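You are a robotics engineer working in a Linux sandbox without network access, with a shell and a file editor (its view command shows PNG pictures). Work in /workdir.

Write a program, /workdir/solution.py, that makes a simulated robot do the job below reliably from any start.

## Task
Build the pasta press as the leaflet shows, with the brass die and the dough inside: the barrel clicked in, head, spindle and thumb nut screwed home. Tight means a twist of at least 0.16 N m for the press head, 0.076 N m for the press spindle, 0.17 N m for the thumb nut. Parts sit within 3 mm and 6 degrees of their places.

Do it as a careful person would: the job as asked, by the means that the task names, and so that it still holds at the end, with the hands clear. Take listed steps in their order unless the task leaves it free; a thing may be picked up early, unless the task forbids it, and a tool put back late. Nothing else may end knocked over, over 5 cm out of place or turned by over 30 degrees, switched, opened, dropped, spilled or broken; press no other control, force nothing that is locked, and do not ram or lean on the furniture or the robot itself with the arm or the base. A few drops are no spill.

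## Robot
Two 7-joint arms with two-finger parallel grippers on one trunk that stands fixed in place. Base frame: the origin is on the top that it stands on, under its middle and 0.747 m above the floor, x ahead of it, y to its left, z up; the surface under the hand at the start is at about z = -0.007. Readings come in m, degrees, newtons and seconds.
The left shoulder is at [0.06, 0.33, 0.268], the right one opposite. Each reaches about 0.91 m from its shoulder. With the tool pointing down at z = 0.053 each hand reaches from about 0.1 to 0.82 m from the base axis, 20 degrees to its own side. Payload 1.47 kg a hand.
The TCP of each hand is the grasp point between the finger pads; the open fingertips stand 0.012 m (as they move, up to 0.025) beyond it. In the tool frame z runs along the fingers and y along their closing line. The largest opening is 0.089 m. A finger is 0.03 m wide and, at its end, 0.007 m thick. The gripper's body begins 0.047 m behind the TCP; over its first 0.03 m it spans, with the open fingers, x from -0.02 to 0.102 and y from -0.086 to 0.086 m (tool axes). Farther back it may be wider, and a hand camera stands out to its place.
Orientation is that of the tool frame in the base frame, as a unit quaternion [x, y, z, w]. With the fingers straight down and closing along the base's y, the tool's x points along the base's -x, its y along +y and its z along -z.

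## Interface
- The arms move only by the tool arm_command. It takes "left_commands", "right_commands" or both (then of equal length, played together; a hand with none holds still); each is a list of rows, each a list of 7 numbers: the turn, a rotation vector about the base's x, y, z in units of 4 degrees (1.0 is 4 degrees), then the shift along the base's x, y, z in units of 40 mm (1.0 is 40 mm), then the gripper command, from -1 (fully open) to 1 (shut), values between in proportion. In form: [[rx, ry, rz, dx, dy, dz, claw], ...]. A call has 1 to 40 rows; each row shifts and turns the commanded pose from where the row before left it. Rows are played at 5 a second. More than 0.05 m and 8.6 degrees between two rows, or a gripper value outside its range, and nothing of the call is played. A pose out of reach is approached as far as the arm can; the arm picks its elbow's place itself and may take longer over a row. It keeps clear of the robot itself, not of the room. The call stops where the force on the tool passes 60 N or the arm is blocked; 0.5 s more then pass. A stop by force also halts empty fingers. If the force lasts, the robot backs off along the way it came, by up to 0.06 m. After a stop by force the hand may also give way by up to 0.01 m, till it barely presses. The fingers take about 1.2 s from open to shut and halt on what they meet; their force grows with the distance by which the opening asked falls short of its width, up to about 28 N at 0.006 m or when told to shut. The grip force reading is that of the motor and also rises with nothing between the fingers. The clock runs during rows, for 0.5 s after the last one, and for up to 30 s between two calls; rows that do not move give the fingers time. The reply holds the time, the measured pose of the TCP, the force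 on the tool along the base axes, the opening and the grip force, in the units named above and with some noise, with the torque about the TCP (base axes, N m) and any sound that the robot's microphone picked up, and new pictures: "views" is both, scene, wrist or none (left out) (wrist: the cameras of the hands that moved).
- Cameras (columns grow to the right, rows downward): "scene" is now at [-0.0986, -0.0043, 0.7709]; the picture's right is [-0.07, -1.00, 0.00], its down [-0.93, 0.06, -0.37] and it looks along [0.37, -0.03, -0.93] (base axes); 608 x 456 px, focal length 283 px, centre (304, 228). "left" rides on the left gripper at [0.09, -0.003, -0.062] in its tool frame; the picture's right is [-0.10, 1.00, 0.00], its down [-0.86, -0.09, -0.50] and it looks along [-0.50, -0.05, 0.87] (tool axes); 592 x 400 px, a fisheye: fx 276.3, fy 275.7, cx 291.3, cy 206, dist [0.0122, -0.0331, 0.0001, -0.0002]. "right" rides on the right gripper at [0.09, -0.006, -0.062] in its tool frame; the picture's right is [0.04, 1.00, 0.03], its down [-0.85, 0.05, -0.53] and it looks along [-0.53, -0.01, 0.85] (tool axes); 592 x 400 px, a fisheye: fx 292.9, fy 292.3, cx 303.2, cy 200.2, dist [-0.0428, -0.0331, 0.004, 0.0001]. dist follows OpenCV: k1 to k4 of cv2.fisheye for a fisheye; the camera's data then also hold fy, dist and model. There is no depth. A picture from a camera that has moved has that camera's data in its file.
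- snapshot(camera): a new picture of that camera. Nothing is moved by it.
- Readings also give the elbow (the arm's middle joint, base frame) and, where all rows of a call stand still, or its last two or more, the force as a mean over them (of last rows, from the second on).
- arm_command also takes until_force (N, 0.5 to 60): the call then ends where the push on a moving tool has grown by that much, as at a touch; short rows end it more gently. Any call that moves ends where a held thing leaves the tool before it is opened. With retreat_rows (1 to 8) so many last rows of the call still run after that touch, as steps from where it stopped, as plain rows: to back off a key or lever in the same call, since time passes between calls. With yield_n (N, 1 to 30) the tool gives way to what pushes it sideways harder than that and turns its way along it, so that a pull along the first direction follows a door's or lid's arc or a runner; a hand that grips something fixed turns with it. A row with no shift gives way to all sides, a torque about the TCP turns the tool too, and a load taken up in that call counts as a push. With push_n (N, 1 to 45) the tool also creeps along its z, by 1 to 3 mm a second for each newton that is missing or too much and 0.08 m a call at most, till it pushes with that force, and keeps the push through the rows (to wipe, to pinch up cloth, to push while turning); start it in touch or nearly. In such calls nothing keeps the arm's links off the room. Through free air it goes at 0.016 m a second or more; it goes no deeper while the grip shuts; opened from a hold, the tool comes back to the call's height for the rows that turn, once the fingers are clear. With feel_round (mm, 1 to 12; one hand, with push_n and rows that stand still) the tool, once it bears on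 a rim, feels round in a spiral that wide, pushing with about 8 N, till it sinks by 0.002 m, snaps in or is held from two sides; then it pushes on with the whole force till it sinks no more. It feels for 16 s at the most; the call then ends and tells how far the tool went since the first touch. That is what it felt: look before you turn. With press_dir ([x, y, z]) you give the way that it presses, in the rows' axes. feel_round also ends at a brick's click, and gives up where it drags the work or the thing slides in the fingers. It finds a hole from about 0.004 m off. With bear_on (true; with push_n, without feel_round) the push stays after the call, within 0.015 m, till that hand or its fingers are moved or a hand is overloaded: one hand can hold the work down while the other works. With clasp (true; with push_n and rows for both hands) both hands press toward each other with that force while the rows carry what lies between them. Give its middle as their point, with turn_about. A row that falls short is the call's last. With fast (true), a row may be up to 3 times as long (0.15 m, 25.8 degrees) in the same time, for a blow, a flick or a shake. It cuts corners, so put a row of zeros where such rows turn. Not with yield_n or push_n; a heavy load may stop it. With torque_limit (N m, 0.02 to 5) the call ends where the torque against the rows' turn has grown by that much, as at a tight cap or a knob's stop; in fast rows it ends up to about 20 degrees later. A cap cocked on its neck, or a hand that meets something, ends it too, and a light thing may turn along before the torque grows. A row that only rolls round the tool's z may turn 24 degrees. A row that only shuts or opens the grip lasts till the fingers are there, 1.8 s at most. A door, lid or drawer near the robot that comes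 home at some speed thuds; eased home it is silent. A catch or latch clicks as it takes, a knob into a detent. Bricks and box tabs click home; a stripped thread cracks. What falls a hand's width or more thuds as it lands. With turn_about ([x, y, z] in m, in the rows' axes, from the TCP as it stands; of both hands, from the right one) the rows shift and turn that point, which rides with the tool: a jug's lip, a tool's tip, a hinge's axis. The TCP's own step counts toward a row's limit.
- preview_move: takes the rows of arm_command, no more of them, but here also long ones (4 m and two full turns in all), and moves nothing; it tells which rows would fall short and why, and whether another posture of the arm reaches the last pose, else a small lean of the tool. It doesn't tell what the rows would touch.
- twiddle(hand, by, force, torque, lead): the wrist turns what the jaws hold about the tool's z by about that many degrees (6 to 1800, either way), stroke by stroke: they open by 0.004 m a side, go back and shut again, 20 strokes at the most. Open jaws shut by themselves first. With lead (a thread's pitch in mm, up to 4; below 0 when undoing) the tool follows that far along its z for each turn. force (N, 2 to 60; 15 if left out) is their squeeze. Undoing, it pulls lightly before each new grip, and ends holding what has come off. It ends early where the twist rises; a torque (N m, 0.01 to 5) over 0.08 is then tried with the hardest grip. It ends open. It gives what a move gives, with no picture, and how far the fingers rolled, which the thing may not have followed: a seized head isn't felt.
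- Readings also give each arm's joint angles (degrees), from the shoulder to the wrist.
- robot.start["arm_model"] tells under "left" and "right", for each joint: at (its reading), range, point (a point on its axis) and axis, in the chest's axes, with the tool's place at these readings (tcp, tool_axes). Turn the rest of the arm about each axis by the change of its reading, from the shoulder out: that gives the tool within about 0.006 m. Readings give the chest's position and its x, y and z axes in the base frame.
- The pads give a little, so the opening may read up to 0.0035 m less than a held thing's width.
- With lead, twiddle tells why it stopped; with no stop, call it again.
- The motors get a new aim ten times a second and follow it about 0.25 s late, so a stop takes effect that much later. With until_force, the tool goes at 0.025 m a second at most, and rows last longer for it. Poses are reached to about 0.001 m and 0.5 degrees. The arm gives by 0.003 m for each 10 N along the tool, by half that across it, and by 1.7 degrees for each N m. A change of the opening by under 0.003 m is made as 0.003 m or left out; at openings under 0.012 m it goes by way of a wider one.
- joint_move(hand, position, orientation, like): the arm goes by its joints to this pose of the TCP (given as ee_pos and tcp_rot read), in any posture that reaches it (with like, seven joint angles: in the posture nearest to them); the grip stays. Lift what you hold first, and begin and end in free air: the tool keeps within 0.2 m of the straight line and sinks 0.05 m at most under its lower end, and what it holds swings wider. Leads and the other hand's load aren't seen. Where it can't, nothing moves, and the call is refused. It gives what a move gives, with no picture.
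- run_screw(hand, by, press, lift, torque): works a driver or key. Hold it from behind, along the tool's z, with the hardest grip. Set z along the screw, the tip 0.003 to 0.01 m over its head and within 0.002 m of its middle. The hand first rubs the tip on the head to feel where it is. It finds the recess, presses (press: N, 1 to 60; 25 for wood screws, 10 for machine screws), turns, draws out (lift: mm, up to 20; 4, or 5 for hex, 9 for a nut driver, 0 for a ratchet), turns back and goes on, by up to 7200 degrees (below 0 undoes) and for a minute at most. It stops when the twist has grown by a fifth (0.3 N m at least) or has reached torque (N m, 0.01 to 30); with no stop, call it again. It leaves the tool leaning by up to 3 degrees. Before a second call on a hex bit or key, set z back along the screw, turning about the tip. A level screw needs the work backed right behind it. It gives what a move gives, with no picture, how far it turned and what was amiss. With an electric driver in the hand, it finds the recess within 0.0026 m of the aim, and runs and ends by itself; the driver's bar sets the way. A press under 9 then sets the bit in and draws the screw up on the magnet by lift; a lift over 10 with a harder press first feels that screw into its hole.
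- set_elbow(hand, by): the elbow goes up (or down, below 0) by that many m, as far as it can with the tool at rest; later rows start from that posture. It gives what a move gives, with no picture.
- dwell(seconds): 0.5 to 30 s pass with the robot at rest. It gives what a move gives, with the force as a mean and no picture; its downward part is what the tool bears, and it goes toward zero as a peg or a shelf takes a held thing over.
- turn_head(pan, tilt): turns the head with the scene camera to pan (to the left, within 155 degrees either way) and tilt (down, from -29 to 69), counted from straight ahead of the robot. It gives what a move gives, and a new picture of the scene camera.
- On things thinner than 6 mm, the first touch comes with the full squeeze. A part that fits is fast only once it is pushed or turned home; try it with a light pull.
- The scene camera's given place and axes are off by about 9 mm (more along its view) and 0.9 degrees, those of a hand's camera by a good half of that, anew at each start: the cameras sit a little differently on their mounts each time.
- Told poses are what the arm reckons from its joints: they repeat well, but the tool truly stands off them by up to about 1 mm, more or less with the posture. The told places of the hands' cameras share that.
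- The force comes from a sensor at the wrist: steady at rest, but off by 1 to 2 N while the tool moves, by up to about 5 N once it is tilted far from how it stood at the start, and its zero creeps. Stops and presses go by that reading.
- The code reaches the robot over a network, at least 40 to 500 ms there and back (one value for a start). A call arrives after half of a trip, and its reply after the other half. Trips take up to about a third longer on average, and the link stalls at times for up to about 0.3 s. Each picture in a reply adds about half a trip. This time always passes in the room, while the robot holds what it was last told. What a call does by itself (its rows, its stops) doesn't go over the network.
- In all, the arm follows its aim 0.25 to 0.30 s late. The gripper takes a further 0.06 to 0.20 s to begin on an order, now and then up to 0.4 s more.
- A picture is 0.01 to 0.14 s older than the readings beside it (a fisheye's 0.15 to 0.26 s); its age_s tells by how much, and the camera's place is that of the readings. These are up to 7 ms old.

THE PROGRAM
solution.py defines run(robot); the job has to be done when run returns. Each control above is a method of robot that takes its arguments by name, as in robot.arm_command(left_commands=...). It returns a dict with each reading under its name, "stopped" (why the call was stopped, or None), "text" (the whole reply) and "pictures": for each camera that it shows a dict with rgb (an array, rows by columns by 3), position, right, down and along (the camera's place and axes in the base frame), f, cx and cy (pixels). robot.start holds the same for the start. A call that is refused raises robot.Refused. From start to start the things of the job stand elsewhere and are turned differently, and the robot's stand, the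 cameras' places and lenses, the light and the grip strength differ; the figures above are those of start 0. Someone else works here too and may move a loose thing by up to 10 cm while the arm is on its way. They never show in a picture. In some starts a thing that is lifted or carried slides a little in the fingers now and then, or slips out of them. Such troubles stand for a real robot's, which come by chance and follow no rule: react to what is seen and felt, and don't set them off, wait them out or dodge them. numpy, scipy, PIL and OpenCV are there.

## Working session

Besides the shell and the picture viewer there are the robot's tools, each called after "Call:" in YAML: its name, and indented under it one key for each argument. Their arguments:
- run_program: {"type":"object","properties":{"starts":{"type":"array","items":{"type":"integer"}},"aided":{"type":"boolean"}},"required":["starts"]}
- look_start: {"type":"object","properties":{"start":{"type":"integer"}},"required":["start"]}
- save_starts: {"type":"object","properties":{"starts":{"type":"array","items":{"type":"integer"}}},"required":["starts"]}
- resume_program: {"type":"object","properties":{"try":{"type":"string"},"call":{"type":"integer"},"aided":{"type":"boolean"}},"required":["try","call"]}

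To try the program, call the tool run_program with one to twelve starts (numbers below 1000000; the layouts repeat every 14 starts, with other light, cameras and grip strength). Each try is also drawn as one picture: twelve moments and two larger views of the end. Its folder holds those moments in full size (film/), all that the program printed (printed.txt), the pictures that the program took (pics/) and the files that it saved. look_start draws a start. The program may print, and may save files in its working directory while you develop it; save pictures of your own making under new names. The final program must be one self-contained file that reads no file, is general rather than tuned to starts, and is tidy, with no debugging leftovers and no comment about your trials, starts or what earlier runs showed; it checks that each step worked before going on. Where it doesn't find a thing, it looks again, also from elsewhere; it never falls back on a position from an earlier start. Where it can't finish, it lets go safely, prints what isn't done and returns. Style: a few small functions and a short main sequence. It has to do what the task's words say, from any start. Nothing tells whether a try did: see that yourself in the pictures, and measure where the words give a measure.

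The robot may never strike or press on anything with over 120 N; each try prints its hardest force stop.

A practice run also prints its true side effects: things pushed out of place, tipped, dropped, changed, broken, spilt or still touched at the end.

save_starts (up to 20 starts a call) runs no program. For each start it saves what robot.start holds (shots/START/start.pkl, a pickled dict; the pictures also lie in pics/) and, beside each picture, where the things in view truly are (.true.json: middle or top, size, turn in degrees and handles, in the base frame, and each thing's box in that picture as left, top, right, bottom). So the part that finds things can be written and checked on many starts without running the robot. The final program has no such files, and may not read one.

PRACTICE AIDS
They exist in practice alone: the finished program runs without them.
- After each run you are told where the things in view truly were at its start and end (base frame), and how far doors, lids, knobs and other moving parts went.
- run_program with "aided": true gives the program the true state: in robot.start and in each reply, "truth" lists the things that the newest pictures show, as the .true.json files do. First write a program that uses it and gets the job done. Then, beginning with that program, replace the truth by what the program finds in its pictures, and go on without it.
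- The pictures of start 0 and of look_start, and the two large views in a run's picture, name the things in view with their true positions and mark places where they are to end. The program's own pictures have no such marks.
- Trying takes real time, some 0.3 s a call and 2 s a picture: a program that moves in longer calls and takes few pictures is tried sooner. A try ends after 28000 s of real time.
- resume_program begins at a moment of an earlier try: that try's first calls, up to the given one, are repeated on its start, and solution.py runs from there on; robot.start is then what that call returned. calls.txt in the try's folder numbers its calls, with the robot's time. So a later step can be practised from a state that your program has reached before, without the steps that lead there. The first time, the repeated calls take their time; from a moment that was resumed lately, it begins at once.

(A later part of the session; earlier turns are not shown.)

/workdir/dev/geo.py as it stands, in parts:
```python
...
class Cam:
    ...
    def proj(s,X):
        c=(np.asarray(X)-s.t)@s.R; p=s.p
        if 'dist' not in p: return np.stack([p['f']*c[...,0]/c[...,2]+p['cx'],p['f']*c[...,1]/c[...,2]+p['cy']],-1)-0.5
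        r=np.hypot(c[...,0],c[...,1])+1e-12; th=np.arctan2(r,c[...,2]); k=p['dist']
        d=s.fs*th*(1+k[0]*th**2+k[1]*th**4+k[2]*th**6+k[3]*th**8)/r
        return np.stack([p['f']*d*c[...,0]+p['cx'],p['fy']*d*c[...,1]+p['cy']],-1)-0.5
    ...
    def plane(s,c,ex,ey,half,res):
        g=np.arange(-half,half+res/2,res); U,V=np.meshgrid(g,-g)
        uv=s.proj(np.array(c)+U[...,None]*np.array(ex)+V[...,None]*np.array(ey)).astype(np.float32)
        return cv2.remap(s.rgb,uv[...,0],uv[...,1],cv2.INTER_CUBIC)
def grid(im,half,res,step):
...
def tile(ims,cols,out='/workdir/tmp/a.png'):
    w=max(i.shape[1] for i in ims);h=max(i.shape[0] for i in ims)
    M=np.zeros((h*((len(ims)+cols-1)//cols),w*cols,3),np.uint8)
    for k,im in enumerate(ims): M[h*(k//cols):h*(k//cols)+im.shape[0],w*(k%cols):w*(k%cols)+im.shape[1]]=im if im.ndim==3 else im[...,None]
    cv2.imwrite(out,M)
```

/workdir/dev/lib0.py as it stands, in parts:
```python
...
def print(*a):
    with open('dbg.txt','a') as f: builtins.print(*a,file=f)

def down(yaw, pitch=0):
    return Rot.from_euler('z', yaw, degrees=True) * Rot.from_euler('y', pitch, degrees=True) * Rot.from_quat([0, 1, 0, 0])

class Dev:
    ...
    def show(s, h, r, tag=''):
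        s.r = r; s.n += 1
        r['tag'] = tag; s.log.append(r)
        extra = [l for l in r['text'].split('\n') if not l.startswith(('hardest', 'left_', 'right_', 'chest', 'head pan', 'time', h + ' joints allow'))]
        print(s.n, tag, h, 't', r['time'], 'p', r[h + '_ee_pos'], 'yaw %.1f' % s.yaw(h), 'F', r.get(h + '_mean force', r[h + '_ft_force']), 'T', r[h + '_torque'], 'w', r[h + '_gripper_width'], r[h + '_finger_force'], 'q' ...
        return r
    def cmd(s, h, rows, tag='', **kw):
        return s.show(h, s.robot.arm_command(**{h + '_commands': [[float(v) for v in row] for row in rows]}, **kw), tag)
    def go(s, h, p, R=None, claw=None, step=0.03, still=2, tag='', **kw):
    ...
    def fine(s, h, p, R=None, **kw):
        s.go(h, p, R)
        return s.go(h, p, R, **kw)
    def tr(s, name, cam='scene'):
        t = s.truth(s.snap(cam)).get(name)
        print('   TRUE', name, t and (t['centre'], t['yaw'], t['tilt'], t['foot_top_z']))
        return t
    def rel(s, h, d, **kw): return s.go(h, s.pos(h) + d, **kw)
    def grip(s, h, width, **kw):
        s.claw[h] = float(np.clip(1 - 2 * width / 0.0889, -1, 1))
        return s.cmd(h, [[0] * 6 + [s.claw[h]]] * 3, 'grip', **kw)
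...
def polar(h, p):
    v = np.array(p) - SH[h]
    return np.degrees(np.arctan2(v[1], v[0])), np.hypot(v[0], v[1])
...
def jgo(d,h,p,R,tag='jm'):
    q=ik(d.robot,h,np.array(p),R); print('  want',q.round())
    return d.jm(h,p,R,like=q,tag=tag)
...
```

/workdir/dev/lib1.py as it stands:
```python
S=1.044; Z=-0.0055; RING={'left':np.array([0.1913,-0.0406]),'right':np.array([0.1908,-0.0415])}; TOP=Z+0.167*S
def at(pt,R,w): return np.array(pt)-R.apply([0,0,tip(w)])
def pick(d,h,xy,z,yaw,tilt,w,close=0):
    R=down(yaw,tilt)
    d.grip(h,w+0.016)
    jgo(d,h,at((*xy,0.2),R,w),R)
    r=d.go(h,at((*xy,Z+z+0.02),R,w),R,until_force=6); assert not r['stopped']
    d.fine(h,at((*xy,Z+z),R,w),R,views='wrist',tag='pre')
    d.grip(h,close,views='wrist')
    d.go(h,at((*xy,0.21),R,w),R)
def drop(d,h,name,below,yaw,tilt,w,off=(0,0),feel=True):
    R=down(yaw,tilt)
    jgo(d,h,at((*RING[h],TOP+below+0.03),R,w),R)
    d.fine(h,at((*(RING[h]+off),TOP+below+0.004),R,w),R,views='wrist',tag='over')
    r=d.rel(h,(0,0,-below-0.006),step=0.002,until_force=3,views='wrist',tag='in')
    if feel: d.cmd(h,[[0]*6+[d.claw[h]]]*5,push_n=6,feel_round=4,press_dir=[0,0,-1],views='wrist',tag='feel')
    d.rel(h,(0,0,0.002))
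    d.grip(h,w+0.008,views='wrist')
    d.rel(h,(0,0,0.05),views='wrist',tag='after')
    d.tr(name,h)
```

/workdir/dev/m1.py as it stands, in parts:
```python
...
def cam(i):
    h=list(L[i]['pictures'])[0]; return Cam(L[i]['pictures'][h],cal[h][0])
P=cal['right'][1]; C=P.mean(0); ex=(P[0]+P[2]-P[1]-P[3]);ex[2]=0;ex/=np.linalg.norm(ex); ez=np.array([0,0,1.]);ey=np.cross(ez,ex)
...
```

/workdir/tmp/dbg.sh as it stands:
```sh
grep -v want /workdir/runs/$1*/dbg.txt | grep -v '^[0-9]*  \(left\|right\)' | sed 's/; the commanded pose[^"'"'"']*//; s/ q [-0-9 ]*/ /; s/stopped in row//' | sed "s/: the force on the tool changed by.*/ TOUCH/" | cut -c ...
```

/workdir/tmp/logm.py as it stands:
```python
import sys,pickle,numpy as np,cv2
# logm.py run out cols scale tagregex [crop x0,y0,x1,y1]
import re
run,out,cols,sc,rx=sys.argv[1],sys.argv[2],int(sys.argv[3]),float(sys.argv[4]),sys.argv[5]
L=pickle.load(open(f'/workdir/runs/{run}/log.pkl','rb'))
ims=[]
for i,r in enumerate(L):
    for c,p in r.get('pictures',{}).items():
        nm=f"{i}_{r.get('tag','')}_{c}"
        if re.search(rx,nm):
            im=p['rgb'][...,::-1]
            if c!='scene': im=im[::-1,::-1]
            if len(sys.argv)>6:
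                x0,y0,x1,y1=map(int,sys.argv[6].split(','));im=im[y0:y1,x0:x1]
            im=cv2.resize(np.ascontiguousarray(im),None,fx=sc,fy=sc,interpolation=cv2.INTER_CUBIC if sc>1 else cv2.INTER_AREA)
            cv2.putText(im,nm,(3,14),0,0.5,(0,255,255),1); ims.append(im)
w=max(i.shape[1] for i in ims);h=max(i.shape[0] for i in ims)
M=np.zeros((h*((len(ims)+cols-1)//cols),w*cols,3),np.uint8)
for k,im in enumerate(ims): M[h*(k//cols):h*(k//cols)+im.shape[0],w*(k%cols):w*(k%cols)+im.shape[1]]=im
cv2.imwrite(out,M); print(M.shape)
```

View /workdir/tmp/a.png

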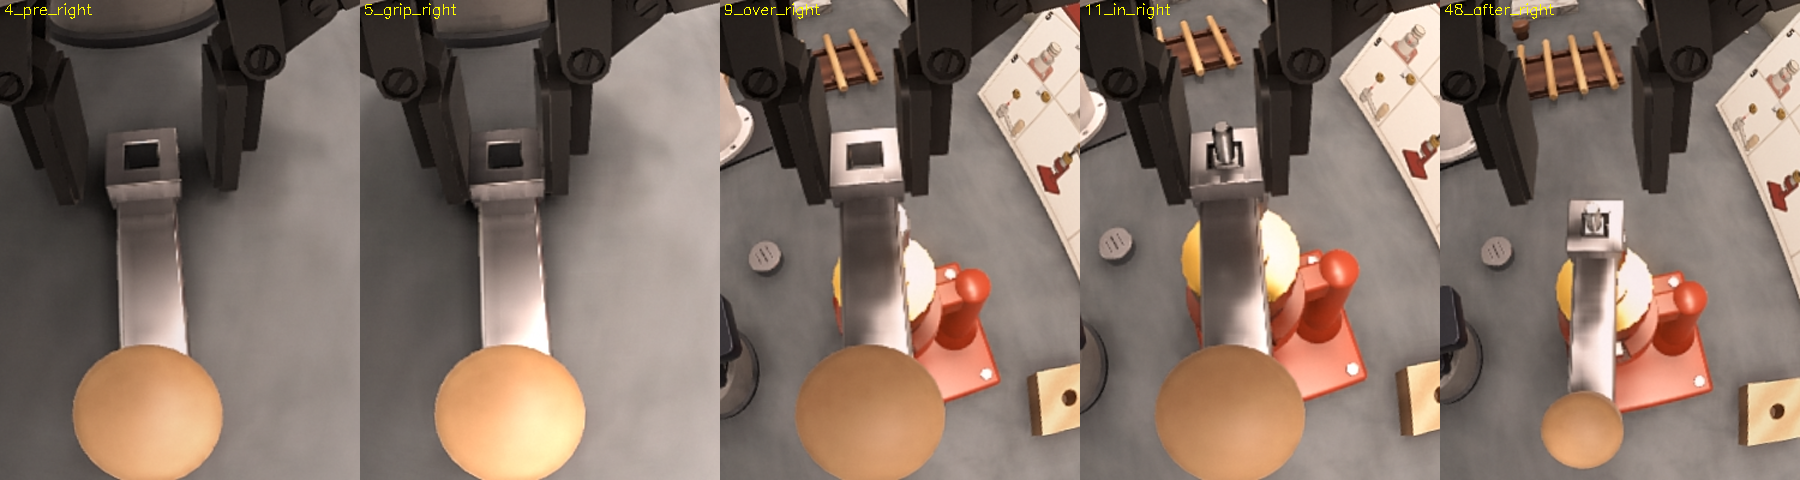

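```bash
cd /workdir && cat > dev/e13.py <<'E'
def main(d):
    h='right'
    xy=(0.229,-0.271); w=0.026; az,r=polar(h,(*xy,0)); R=down(az+180,-8)
    d.rel(h,(0,0,0.03))
    d.grip(h,0.042)
    jgo(d,h,at((*xy,0.32),R,w),R)
    d.go(h,at((*xy,0.02),R,w),R,until_force=6,tag='down')
    d.fine(h,at((*xy,Z+0.004),R,w),R)
    d.grip(h,0)
    d.go(h,at((*xy,0.32),R,w),R)
    R=down(-118,-8)
    jgo(d,h,at((*RING[h],0.32),R,w),R)
    d.fine(h,at((*(RING[h]+0.0015),0.27),R,w),R,views='wrist',tag='over')
    d.rel(h,(0,0,-0.02),step=0.002,until_force=3,views='wrist',tag='in')
    t=d.tr('thumb nut',h)
    if t['foot_top_z'][0]>0.258:
        d.cmd(h,[[0]*6+[1]]*5,push_n=4,feel_round=3,press_dir=[0,0,-1],tag='feel')
        d.tr('thumb nut',h)
    d.rel(h,(0,0,0.004),step=0.001,until_force=4,tag='pull')
    d.grip(h,0.036)
    d.fine(h,(*RING[h],0.255+0.004+0.025),down(-118),views='wrist',tag='up')
    for i in range(5):
        r=d.show(h,d.robot.twiddle(hand=h,by=1800,force=15,torque=.26,lead=1.15),'tw')
        d.tr('thumb nut',h); d.tr('press crank',h)
        if 'stopped:' in r['text']: break
    d.rel(h,(0,0,0.05),views='wrist',tag='after')
E
cat dev/lib0.py dev/lib1.py dev/e13.py > solution.py
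```

```text
(no output)
```

Call:
resume_program:
  try: "020_start8"
  call: 209
  aided: true

```text
start 8: the program ran to its end; ended at 805 s after 29 calls; force stops 0; side effects: fm crock was pushed out of place; picture: runs/021_start8/film.png
truly, at the start (base frame, m): brass die middle [0.032, 0.186, 0.003], turned -112.0 degrees; pasta dough middle [0.378, 0.098, 0.012], turned -89.0 degrees; press piston middle [0.1, 0.208, 0.005], turned -108.0 degrees; press crank middle [0.06, -0.117, 0.018], turned -70.0 degrees; press barrel middle [0.206, 0.084, 0.039], turned -74.0 degrees; press head middle [0.141, -0.179, 0.009], turned -108.0 degrees; press spindle middle [0.318, -0.166, 0.052], turned -109.0 degrees; thumb nut middle [0.229, -0.271, 0.002], turned -110.0 degrees; pasta press leaflet middle [0.513, 0.024, 0.127], turned -97.0 degrees; spindle block middle [0.318, -0.166, 0.011], turned -109.0 degrees; dowel middle [0.316, 0.392, 0.016], turned 173.0 degrees; dowel middle [0.271, 0.397, 0.016], turned 173.0 degrees; dowel middle [0.226, 0.402, 0.016], turned 173.0 degrees; dowel rest middle [0.247, 0.4, 0.005], turned -97.0 degrees; dowel middle [0.181, 0.407, 0.016], turned 173.0 degrees
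truly, at the end (base frame, m): press crank middle [0.179, -0.079, 0.259], turned -109.0 degrees; press barrel middle [0.191, -0.042, 0.125], turned -97.0 degrees; press head middle [0.191, -0.042, 0.169], turned 72.0 degrees; press spindle middle [0.191, -0.042, 0.21], turned 73.0 degrees; thumb nut middle [0.191, -0.042, 0.256], turned -33.0 degrees; dowel middle [0.316, 0.392, 0.016], turned 173.0 degrees; dowel middle [0.271, 0.397, 0.016], turned 173.0 degrees; dowel middle [0.226, 0.402, 0.016], turned 173.0 degrees; spindle block middle [0.318, -0.166, 0.011], turned -109.0 degrees; steel die middle [0.097, 0.1, 0.003], turned -77.0 degrees; dowel rest middle [0.247, 0.4, 0.005], turned -97.0 degrees; dowel middle [0.181, 0.407, 0.016], turned 173.0 degrees; pasta press leaflet middle [0.513, 0.024, 0.127], turned -97.0 degrees; rack knob middle [0.2, 0.561, 0.014], turned -97.0 degrees
```

```bash
cd /workdir && sh tmp/dbg.sh 021 420 | grep -v ' jm\| grip' | sed 's/ right t [0-9.]*//'; python3 tmp/logm.py 021_start8 tmp/a.png 4 0.8 '(over|in|feel|after|up)_right'; tail -1 runs/021_start8/calls.txt
```

```text
4 down p [0.232, -0.2698, 0.0444] yaw -160.7 F [0.34, -0.45, -0.32] T [0.07, 0.01, 0.01] w 0.0417 0.2 
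11 over p [0.1941, -0.0369, 0.2946] yaw -117.7 F [0.13, -0.51, -0.94] T [0.08, -0.01, 0.02] w 0.0269 27.7 
12 in p [0.1937, -0.0373, 0.2891] yaw -117.8 F [-0.2, -1.4, 0.1] T [0.06, 0.02, 0.01] w 0.0269 27.4 [" 5 (right hand) TOUCH
   TRUE thumb nut ([0.192, -0.041, 0.268], -67.0, 0, [0.26, 0.276])
13 feel p [0.193, -0.0381, 0.2839] yaw -117.8 F [-0.75, -1.77, 2.29] T [0.11, -0.02, 0.01] w 0.0269 27.5 ['the right tool went since the first touch: [-0.0008, -0.0008, -0.0052]', ' 5 (right hand): it sank and bears again, or is held from two sides']
   TRUE thumb nut ([0.191, -0.042, 0.262], -66.0, 0, [0.255, 0.27])
14 pull p [0.193, -0.0381, 0.2838] yaw -117.7 F [-0.1, -0.3, -0.7] T [0.04, -0.1, -0.01] w 0.0269 27.9 [" 4 (right hand) TOUCH
17 up p [0.1903, -0.0413, 0.2837] yaw -118.3 F [0.21, -0.6, -0.41] T [0.1, 0.02, 0.02] w 0.0361 0.1 
18 tw p [0.1908, -0.0417, 0.2808] yaw 31.3 F [0.24, -0.67, -0.15] T [0.11, 0.03, 0.02] w 0.0409 0.2 ['fingers rolled: 1110.0', 'strokes: 7']
   TRUE thumb nut ([0.191, -0.042, 0.259], -95.0, 0, [0.251, 0.267])
   TRUE press crank ([0.178, -0.082, 0.256], -109.0, 8, [0.225, 0.286])
19 tw p [0.191, -0.0414, 0.278] yaw 30.9 F [0.32, -0.51, -0.33] T [0.08, 0.04, 0.01] w 0.0403 0.1 ['fingers rolled: 900.0', 'strokes: 6']
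   TRUE thumb nut ([0.191, -0.042, 0.257], 91.0, 0, [0.249, 0.264])
   TRUE press crank ([0.177, -0.079, 0.259], -111.0, 1, [0.235, 0.283])
20 tw p [0.1909, -0.0416, 0.2772] yaw 141.2 F [0.29, -0.48, -0.25] T [0.08, 0.02, 0.0] w 0.0395 0.0 ['fingers rolled: 109.0', 'strokes: 3', 'stopped: the twist at the wrist rose to the torque asked for']
   TRUE thumb nut ([0.191, -0.042, 0.256], -33.0, 0, [0.248, 0.264])
   TRUE press crank ([0.179, -0.079, 0.259], -109.0, 0, [0.236, 0.283])
21 after p [0.1909, -0.042, 0.327] yaw 141.2 F [0.09, -0.88, 0.08] T [0.12, 0.03, 0.0] w 0.0356 0.0 
(320, 1896, 3)
238 804.5 s arm_command
```

View /workdir/tmp/a.png

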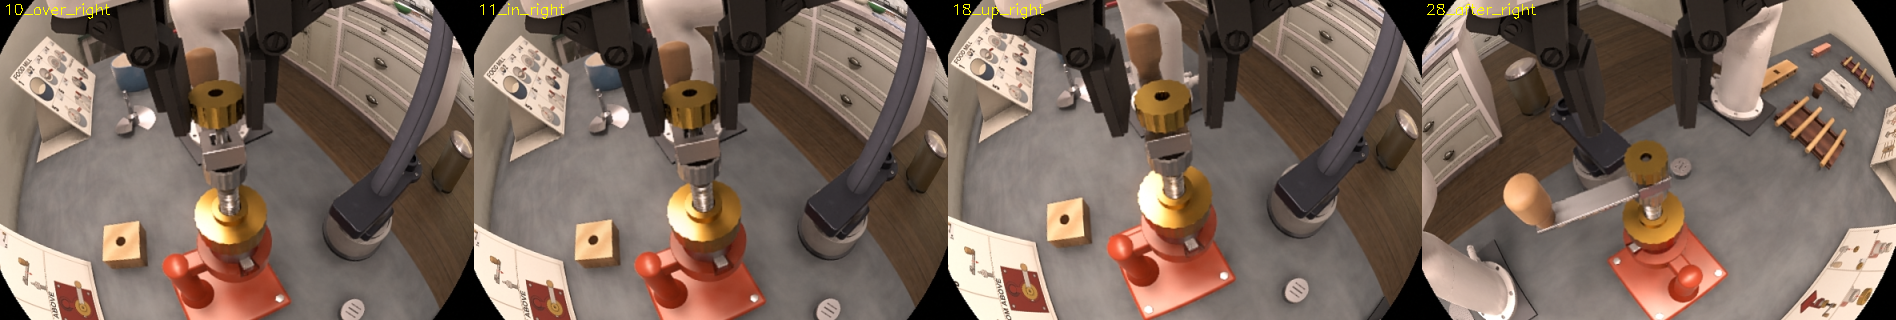

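```bash
cd /workdir
cat > tmp/top.py <<'E'
import sys; sys.path.insert(0,'/workdir/dev')
from geo import *
import json,glob
ims=[]
for s in range(14):
    st=pickle.load(open(f'/workdir/shots/{s}/start.pkl','rb'))
    T={}
    for f in glob.glob(f'/workdir/shots/{s}/pics/*.true.json'):
        j=json.load(open(f))
        for t in (j if isinstance(j,list) else j.get('things',j)): T[t['name']]=t
    L=T['pasta press leaflet']; a=np.radians(L['yaw']+90)
    ex=np.array([np.cos(a),np.sin(a),0]); ey=np.array([-ex[1],ex[0],0])
    c=np.array(L['centre']); c[2]=0; 
    sh=np.array([.06,.33,0])-c; el=np.array(st['left_elbow'])-c
    print(s,L['centre'],L['yaw'],L['size'],'shoulderL',(sh@ex).round(3),'elbow',(el@ex).round(3), st['left_ee_pos'],st['right_ee_pos'])
    im=Cam(st['pictures']['scene']).plane(c-.2*ex,-ey,ex,.48,.002)
    im=grid(im,.48,.002,.1)[50:420]; cv2.putText(im,str(s),(40,25),0,.8,(0,255,255),2); ims.append(im)
tile(ims,4)
E
python3 tmp/top.py
```

```text
0 [0.5, -0.026, 0.125] -97.0 [0.416, 0.191, 0.263] shoulderL -0.48 elbow -0.55 [0.3271, 0.2157, 0.3565] [0.3769, -0.1066, 0.3188]
1 [0.379, 0.604, 0.121] 42.0 [0.411, 0.188, 0.26] shoulderL 0.01 elbow -0.007 [0.367, 0.4001, 0.3465] [0.4337, -0.3293, 0.3468]
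2 [0.486, -0.022, 0.12] -101.0 [0.405, 0.186, 0.256] shoulderL -0.485 elbow -0.589 [0.3692, 0.2799, 0.3087] [0.3857, -0.0689, 0.3215]
3 [0.431, -0.152, 0.125] -88.0 [0.398, 0.183, 0.252] shoulderL -0.354 elbow -0.4 [0.3947, 0.4116, 0.3277] [0.434, -0.3299, 0.3272]
4 [0.445, -0.149, 0.126] -97.0 [0.43, 0.197, 0.271] shoulderL -0.441 elbow -0.51 [0.3454, 0.1838, 0.3697] [0.3596, -0.1548, 0.3288]
5 [0.294, 0.642, 0.127] 47.0 [0.431, 0.198, 0.272] shoulderL -0.042 elbow -0.078 [0.3707, 0.3835, 0.3029] [0.4337, -0.3296, 0.3039]
6 [0.466, -0.331, 0.12] -94.0 [0.412, 0.189, 0.26] shoulderL -0.451 elbow -0.359 [0.4622, -0.0199, 0.3316] [0.0685, -0.7301, 0.2884]
7 [0.481, 0.017, 0.126] -92.0 [0.409, 0.187, 0.258] shoulderL -0.432 elbow -0.439 [0.4462, 0.3921, 0.3768] [0.3809, -0.0873, 0.3009]
8 [0.513, 0.024, 0.127] -97.0 [0.419, 0.192, 0.265] shoulderL -0.487 elbow -0.563 [0.3052, 0.2459, 0.3941] [0.3856, -0.0699, 0.3742]
9 [0.454, -0.008, 0.139] -86.0 [0.453, 0.208, 0.286] shoulderL -0.369 elbow -0.395 [0.373, 0.2745, 0.3495] [0.3187, -0.0331, 0.3666]
10 [0.394, 0.597, 0.12] 62.0 [0.406, 0.186, 0.257] shoulderL 0.17 elbow 0.173 [0.3976, 0.5234, 0.3274] [0.5496, -0.3295, 0.3275]
11 [0.476, 0.081, 0.125] -88.0 [0.41, 0.188, 0.259] shoulderL -0.407 elbow -0.374 [0.2533, 0.6806, 0.3006] [0.4627, -0.0108, 0.2986]
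12 [0.344, 0.629, 0.128] 41.0 [0.431, 0.198, 0.272] shoulderL -0.039 elbow -0.117 [0.446, 0.4689, 0.3201] [0.5501, -0.3302, 0.32]
13 [0.485, -0.391, 0.135] -73.0 [0.455, 0.209, 0.287] shoulderL -0.196 elbow -0.126 [0.4618, -0.0316, 0.2923] [0.0682, -0.7305, 0.3505]
```

View /workdir/tmp/a.png

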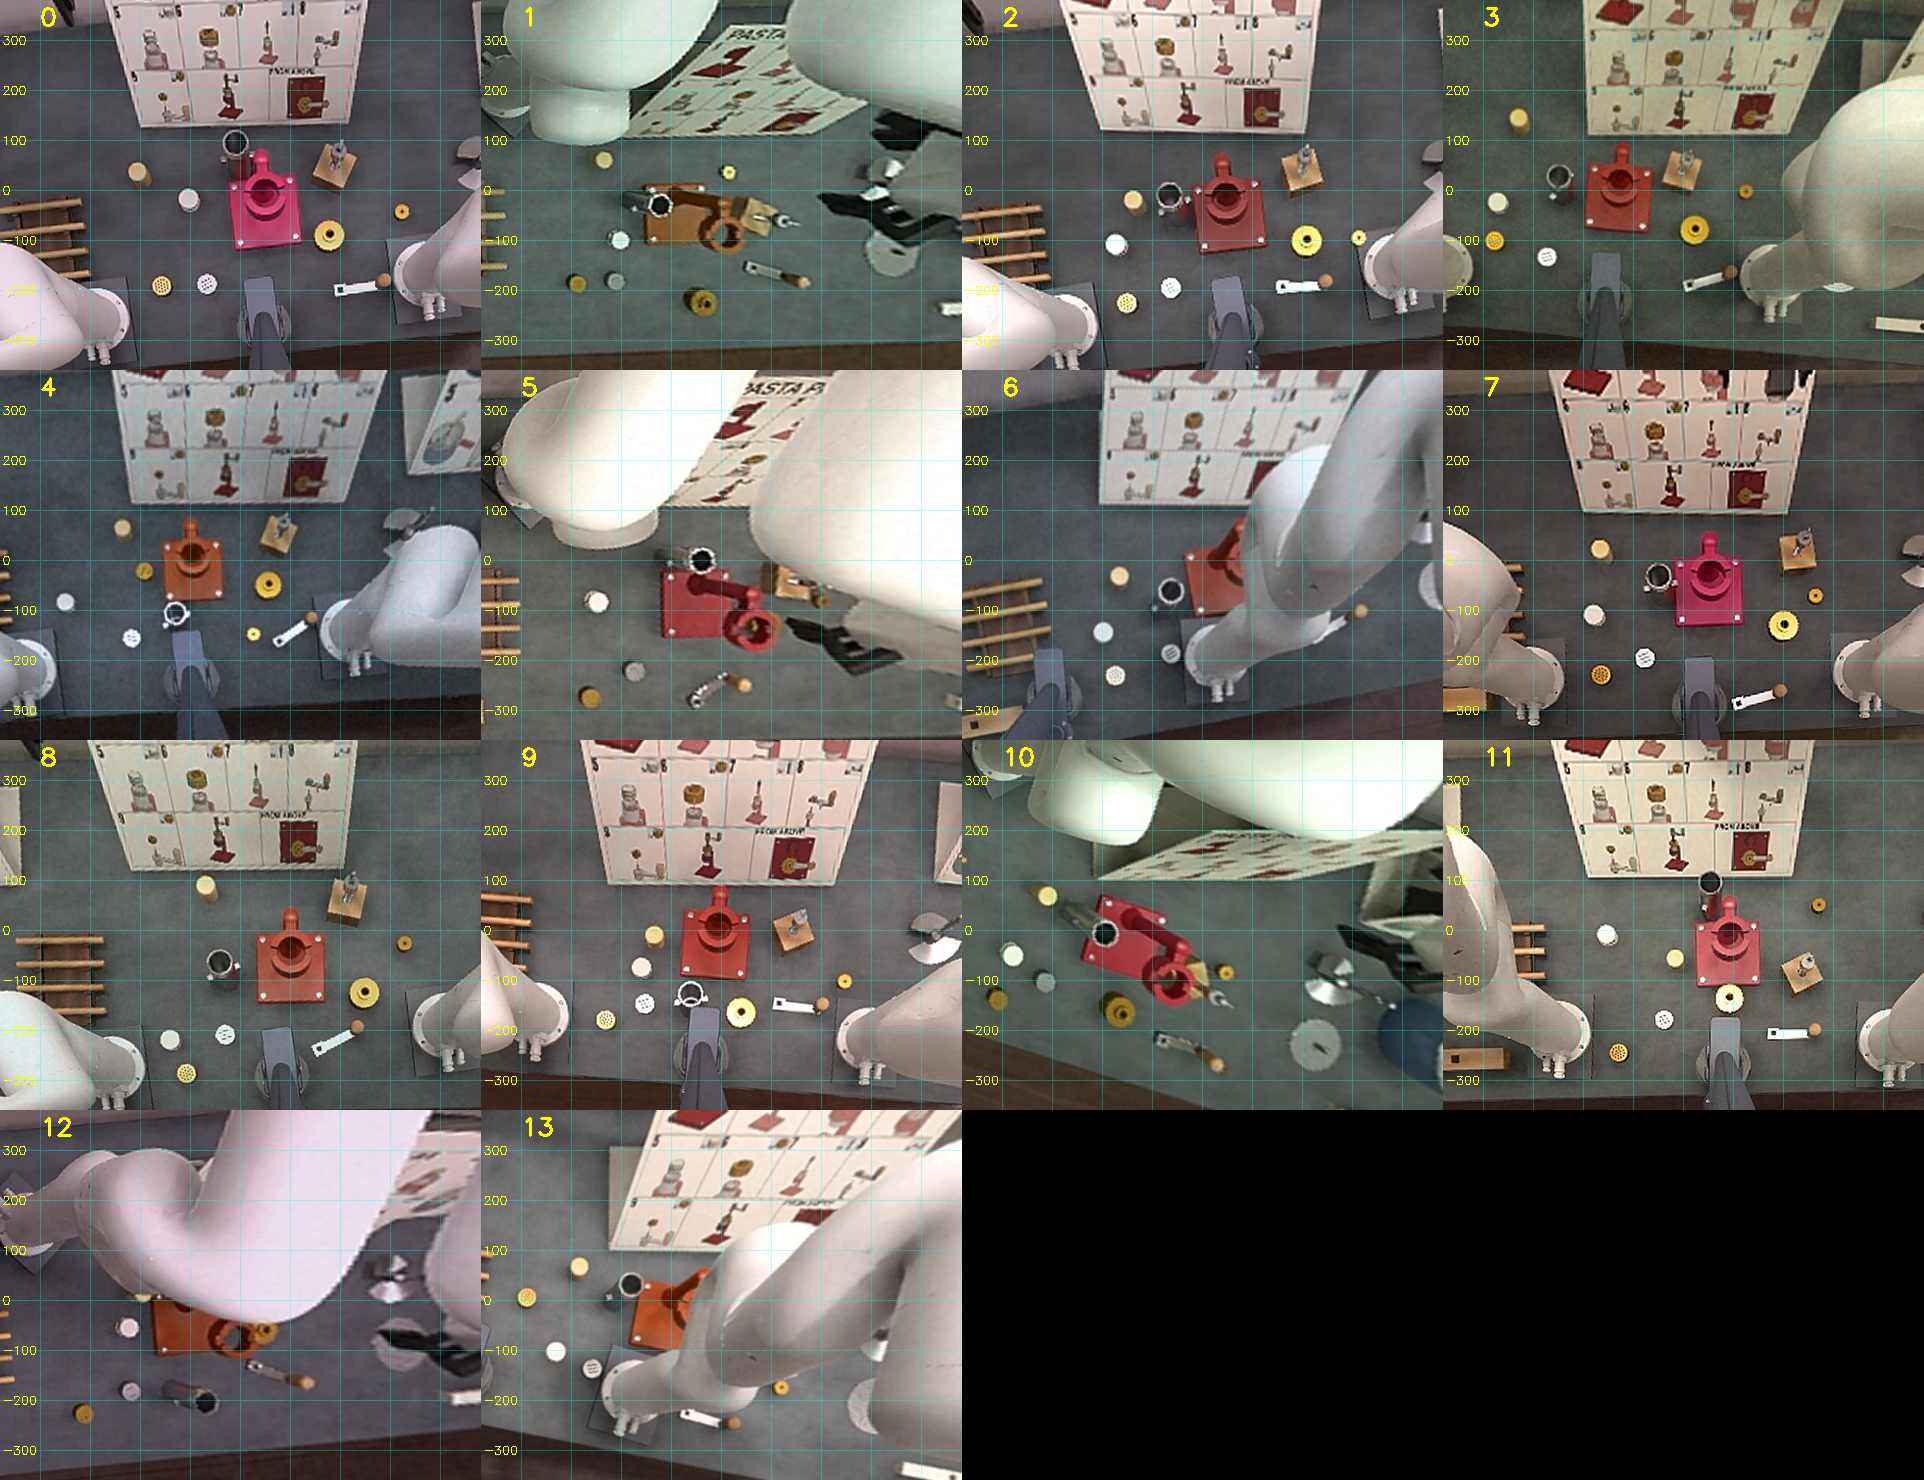

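```bash
cd /workdir && cat > tmp/top2.py <<'E'
import sys; sys.path.insert(0,'/workdir/dev')
from geo import *
ims=[];i2=[]
for s,a in ((1,133),(5,137),(10,135),(12,136)):
    st=pickle.load(open(f'/workdir/shots/{s}/start.pkl','rb'))
    a=np.radians(a)
    ex=np.array([np.cos(a),np.sin(a),0]); ey=np.array([-ex[1],ex[0],0])
    cam=Cam(st['pictures']['scene'])
    im=cam.plane([.06,.33,-.005],-ey,ex,.4,.00167)
    im=grid(im,.4,.00167,.1); ims.append(im)
    im=cam.rgb[...,::-1].copy()
    for p in np.array(st['arm_model']['left']['point'])+st['chest position']: cv2.circle(im,tuple(int(v) for v in cam.proj(p)),3,(0,0,255),-1)
    i2.append(im[:,:480]); print(s,st['left_joint angles'],st['left_elbow'],st['head pan, tilt'])
tile(ims+i2,4)
E
python3 tmp/top2.py
```

```text
1 [-41.7, -34.3, 20.5, 126.1, 11.4, 86.6, 154.8] [-0.0209, 0.2341, 0.5381] [26.6, 56.2]
5 [-50.8, -38.4, 30.2, 132.9, 18.6, 82.2, 150.9] [-0.012, 0.2001, 0.526] [23.9, 54.4]
10 [-43.5, -17.8, 11.7, 118.3, 3.6, 79.1, 147.0] [0.037, 0.295, 0.563] [22.3, 49.5]
12 [-78.2, -22.1, 48.9, 115.2, 16.6, 80.1, 145.4] [0.0819, 0.246, 0.553] [28.4, 41.8]
```

View /workdir/tmp/a.png

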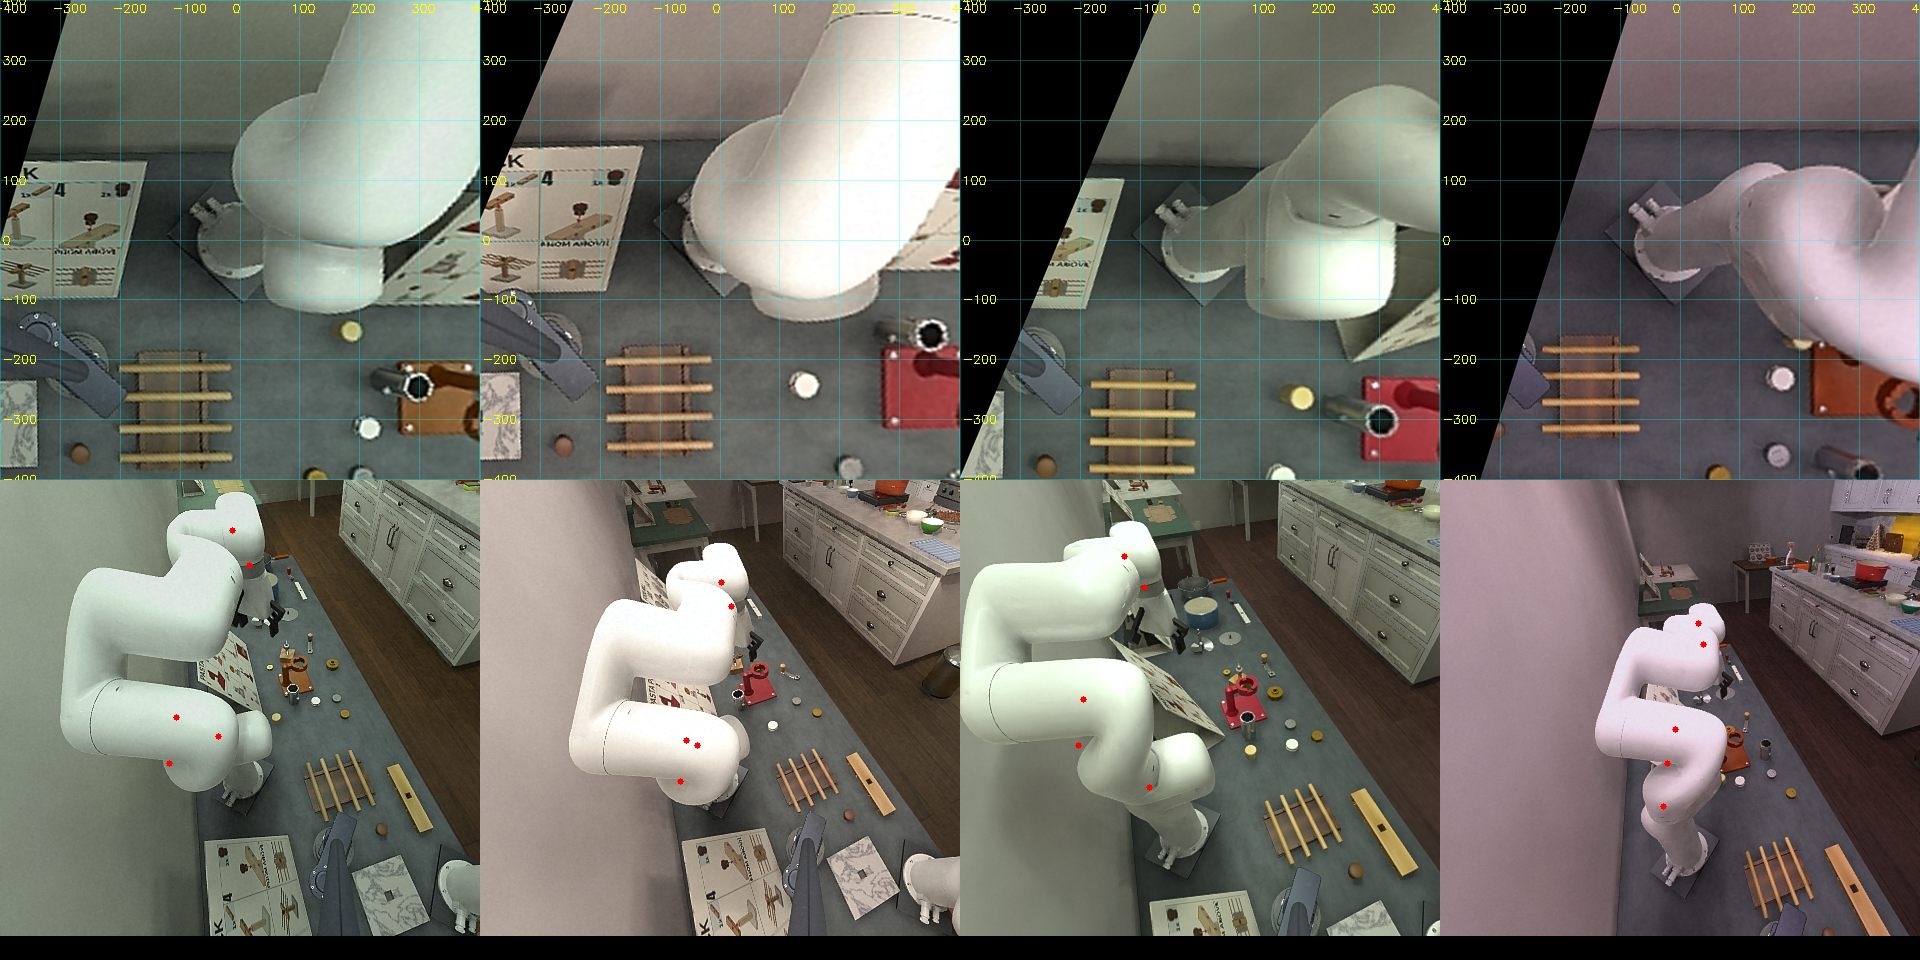

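View /workdir/runs/021_start8/film.png

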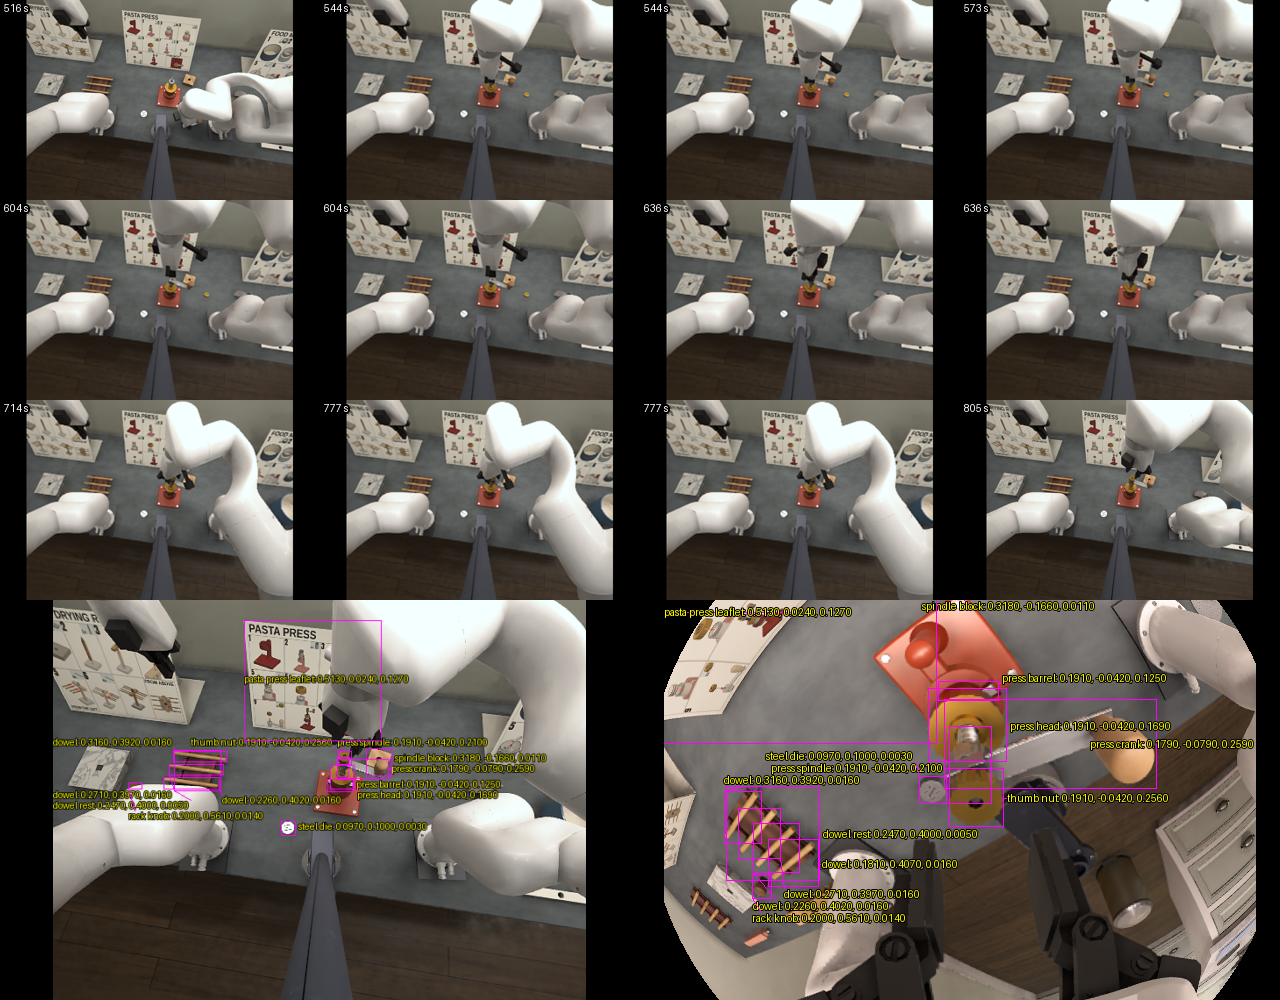

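```bash
cd /workdir
cat > tmp/elb.py <<'E'
import sys; sys.path.insert(0,'/workdir/dev')
from geo import *
i2=[]
for s,h in ((1,'left'),(5,'left'),(12,'left'),(6,'right'),(0,'left'),(13,'right')):
    st=pickle.load(open(f'/workdir/shots/{s}/start.pkl','rb'))
    cam=Cam(st['pictures']['scene']); m=st['arm_model'][h]
    im=cam.rgb[...,::-1].copy()
    P=np.array(m['point'])+st['chest position']; A=np.array(m['axis'])
    sh=np.array([.06,.33 if h=='left' else -.33,.268])
    e=P[3]+A[3]*((sh-P[3])@A[3])
    print(s,h,(P[3]-e)@A[3],A[3],e,st[h+'_elbow'],A[4], (P[4]-e)@A[4],(P[5]-e)@A[4])
    for f,col in ((0,(0,0,255)),(.1,(0,255,0)),(.2,(255,0,0))):
      for k in np.arange(-.2,.21,.05):
        cv2.circle(im,tuple(int(v) for v in cam.proj(e+k*A[3]+f*A[4]*np.sign((P[5]-e)@A[4]))),4 if abs(k)<.01 else 2,col,-1)
    i2.append(im)
tile(i2,3)
E
python3 tmp/elb.py
```

```text
1 left 0.0004204241885744897 [-0.4068  0.8919  0.1974] [-0.021   0.2333  0.5378] [-0.0209, 0.2341, 0.5381] [-0.9032 -0.425   0.0591] -0.34256052713423 -0.34256052713423
5 left 0.00010342410991079466 [-0.4205  0.8518  0.3125] [-0.0122  0.1998  0.5258] [-0.012, 0.2001, 0.526] [-0.8661 -0.4794  0.1415] -0.3424760737037904 -0.3424760737037904
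12 left 0.0005857268860192913 [-0.4995  0.8187  0.2833] [0.0827 0.2454 0.5524] [0.0819, 0.246, 0.553] [-0.8134 -0.5558  0.1719] -0.3425439939496819 -0.3425439939496819
6 right -0.00010624715568750645 [0.9995 0.0293 0.0107] [ 0.0561 -0.3056  0.5649] [0.056, -0.3051, 0.5651] [ 0.0311 -0.9531 -0.3012] 0.3425492068233749 0.3425492068233749
0 left 0.00015409448247808436 [ 0.6643  0.6886 -0.2908] [0.0092 0.4844 0.5175] [0.0089, 0.484, 0.5171] [-0.7265  0.6863 -0.0345] -0.3424556192557453 -0.3424556192557453
13 right 0.0002515140261550073 [0.9994 0.0321 0.015 ] [ 0.0547 -0.305   0.5644] [0.055, -0.305, 0.5649] [ 0.0337 -0.9911 -0.1292] 0.34243899175870496 0.34243899175870496
```

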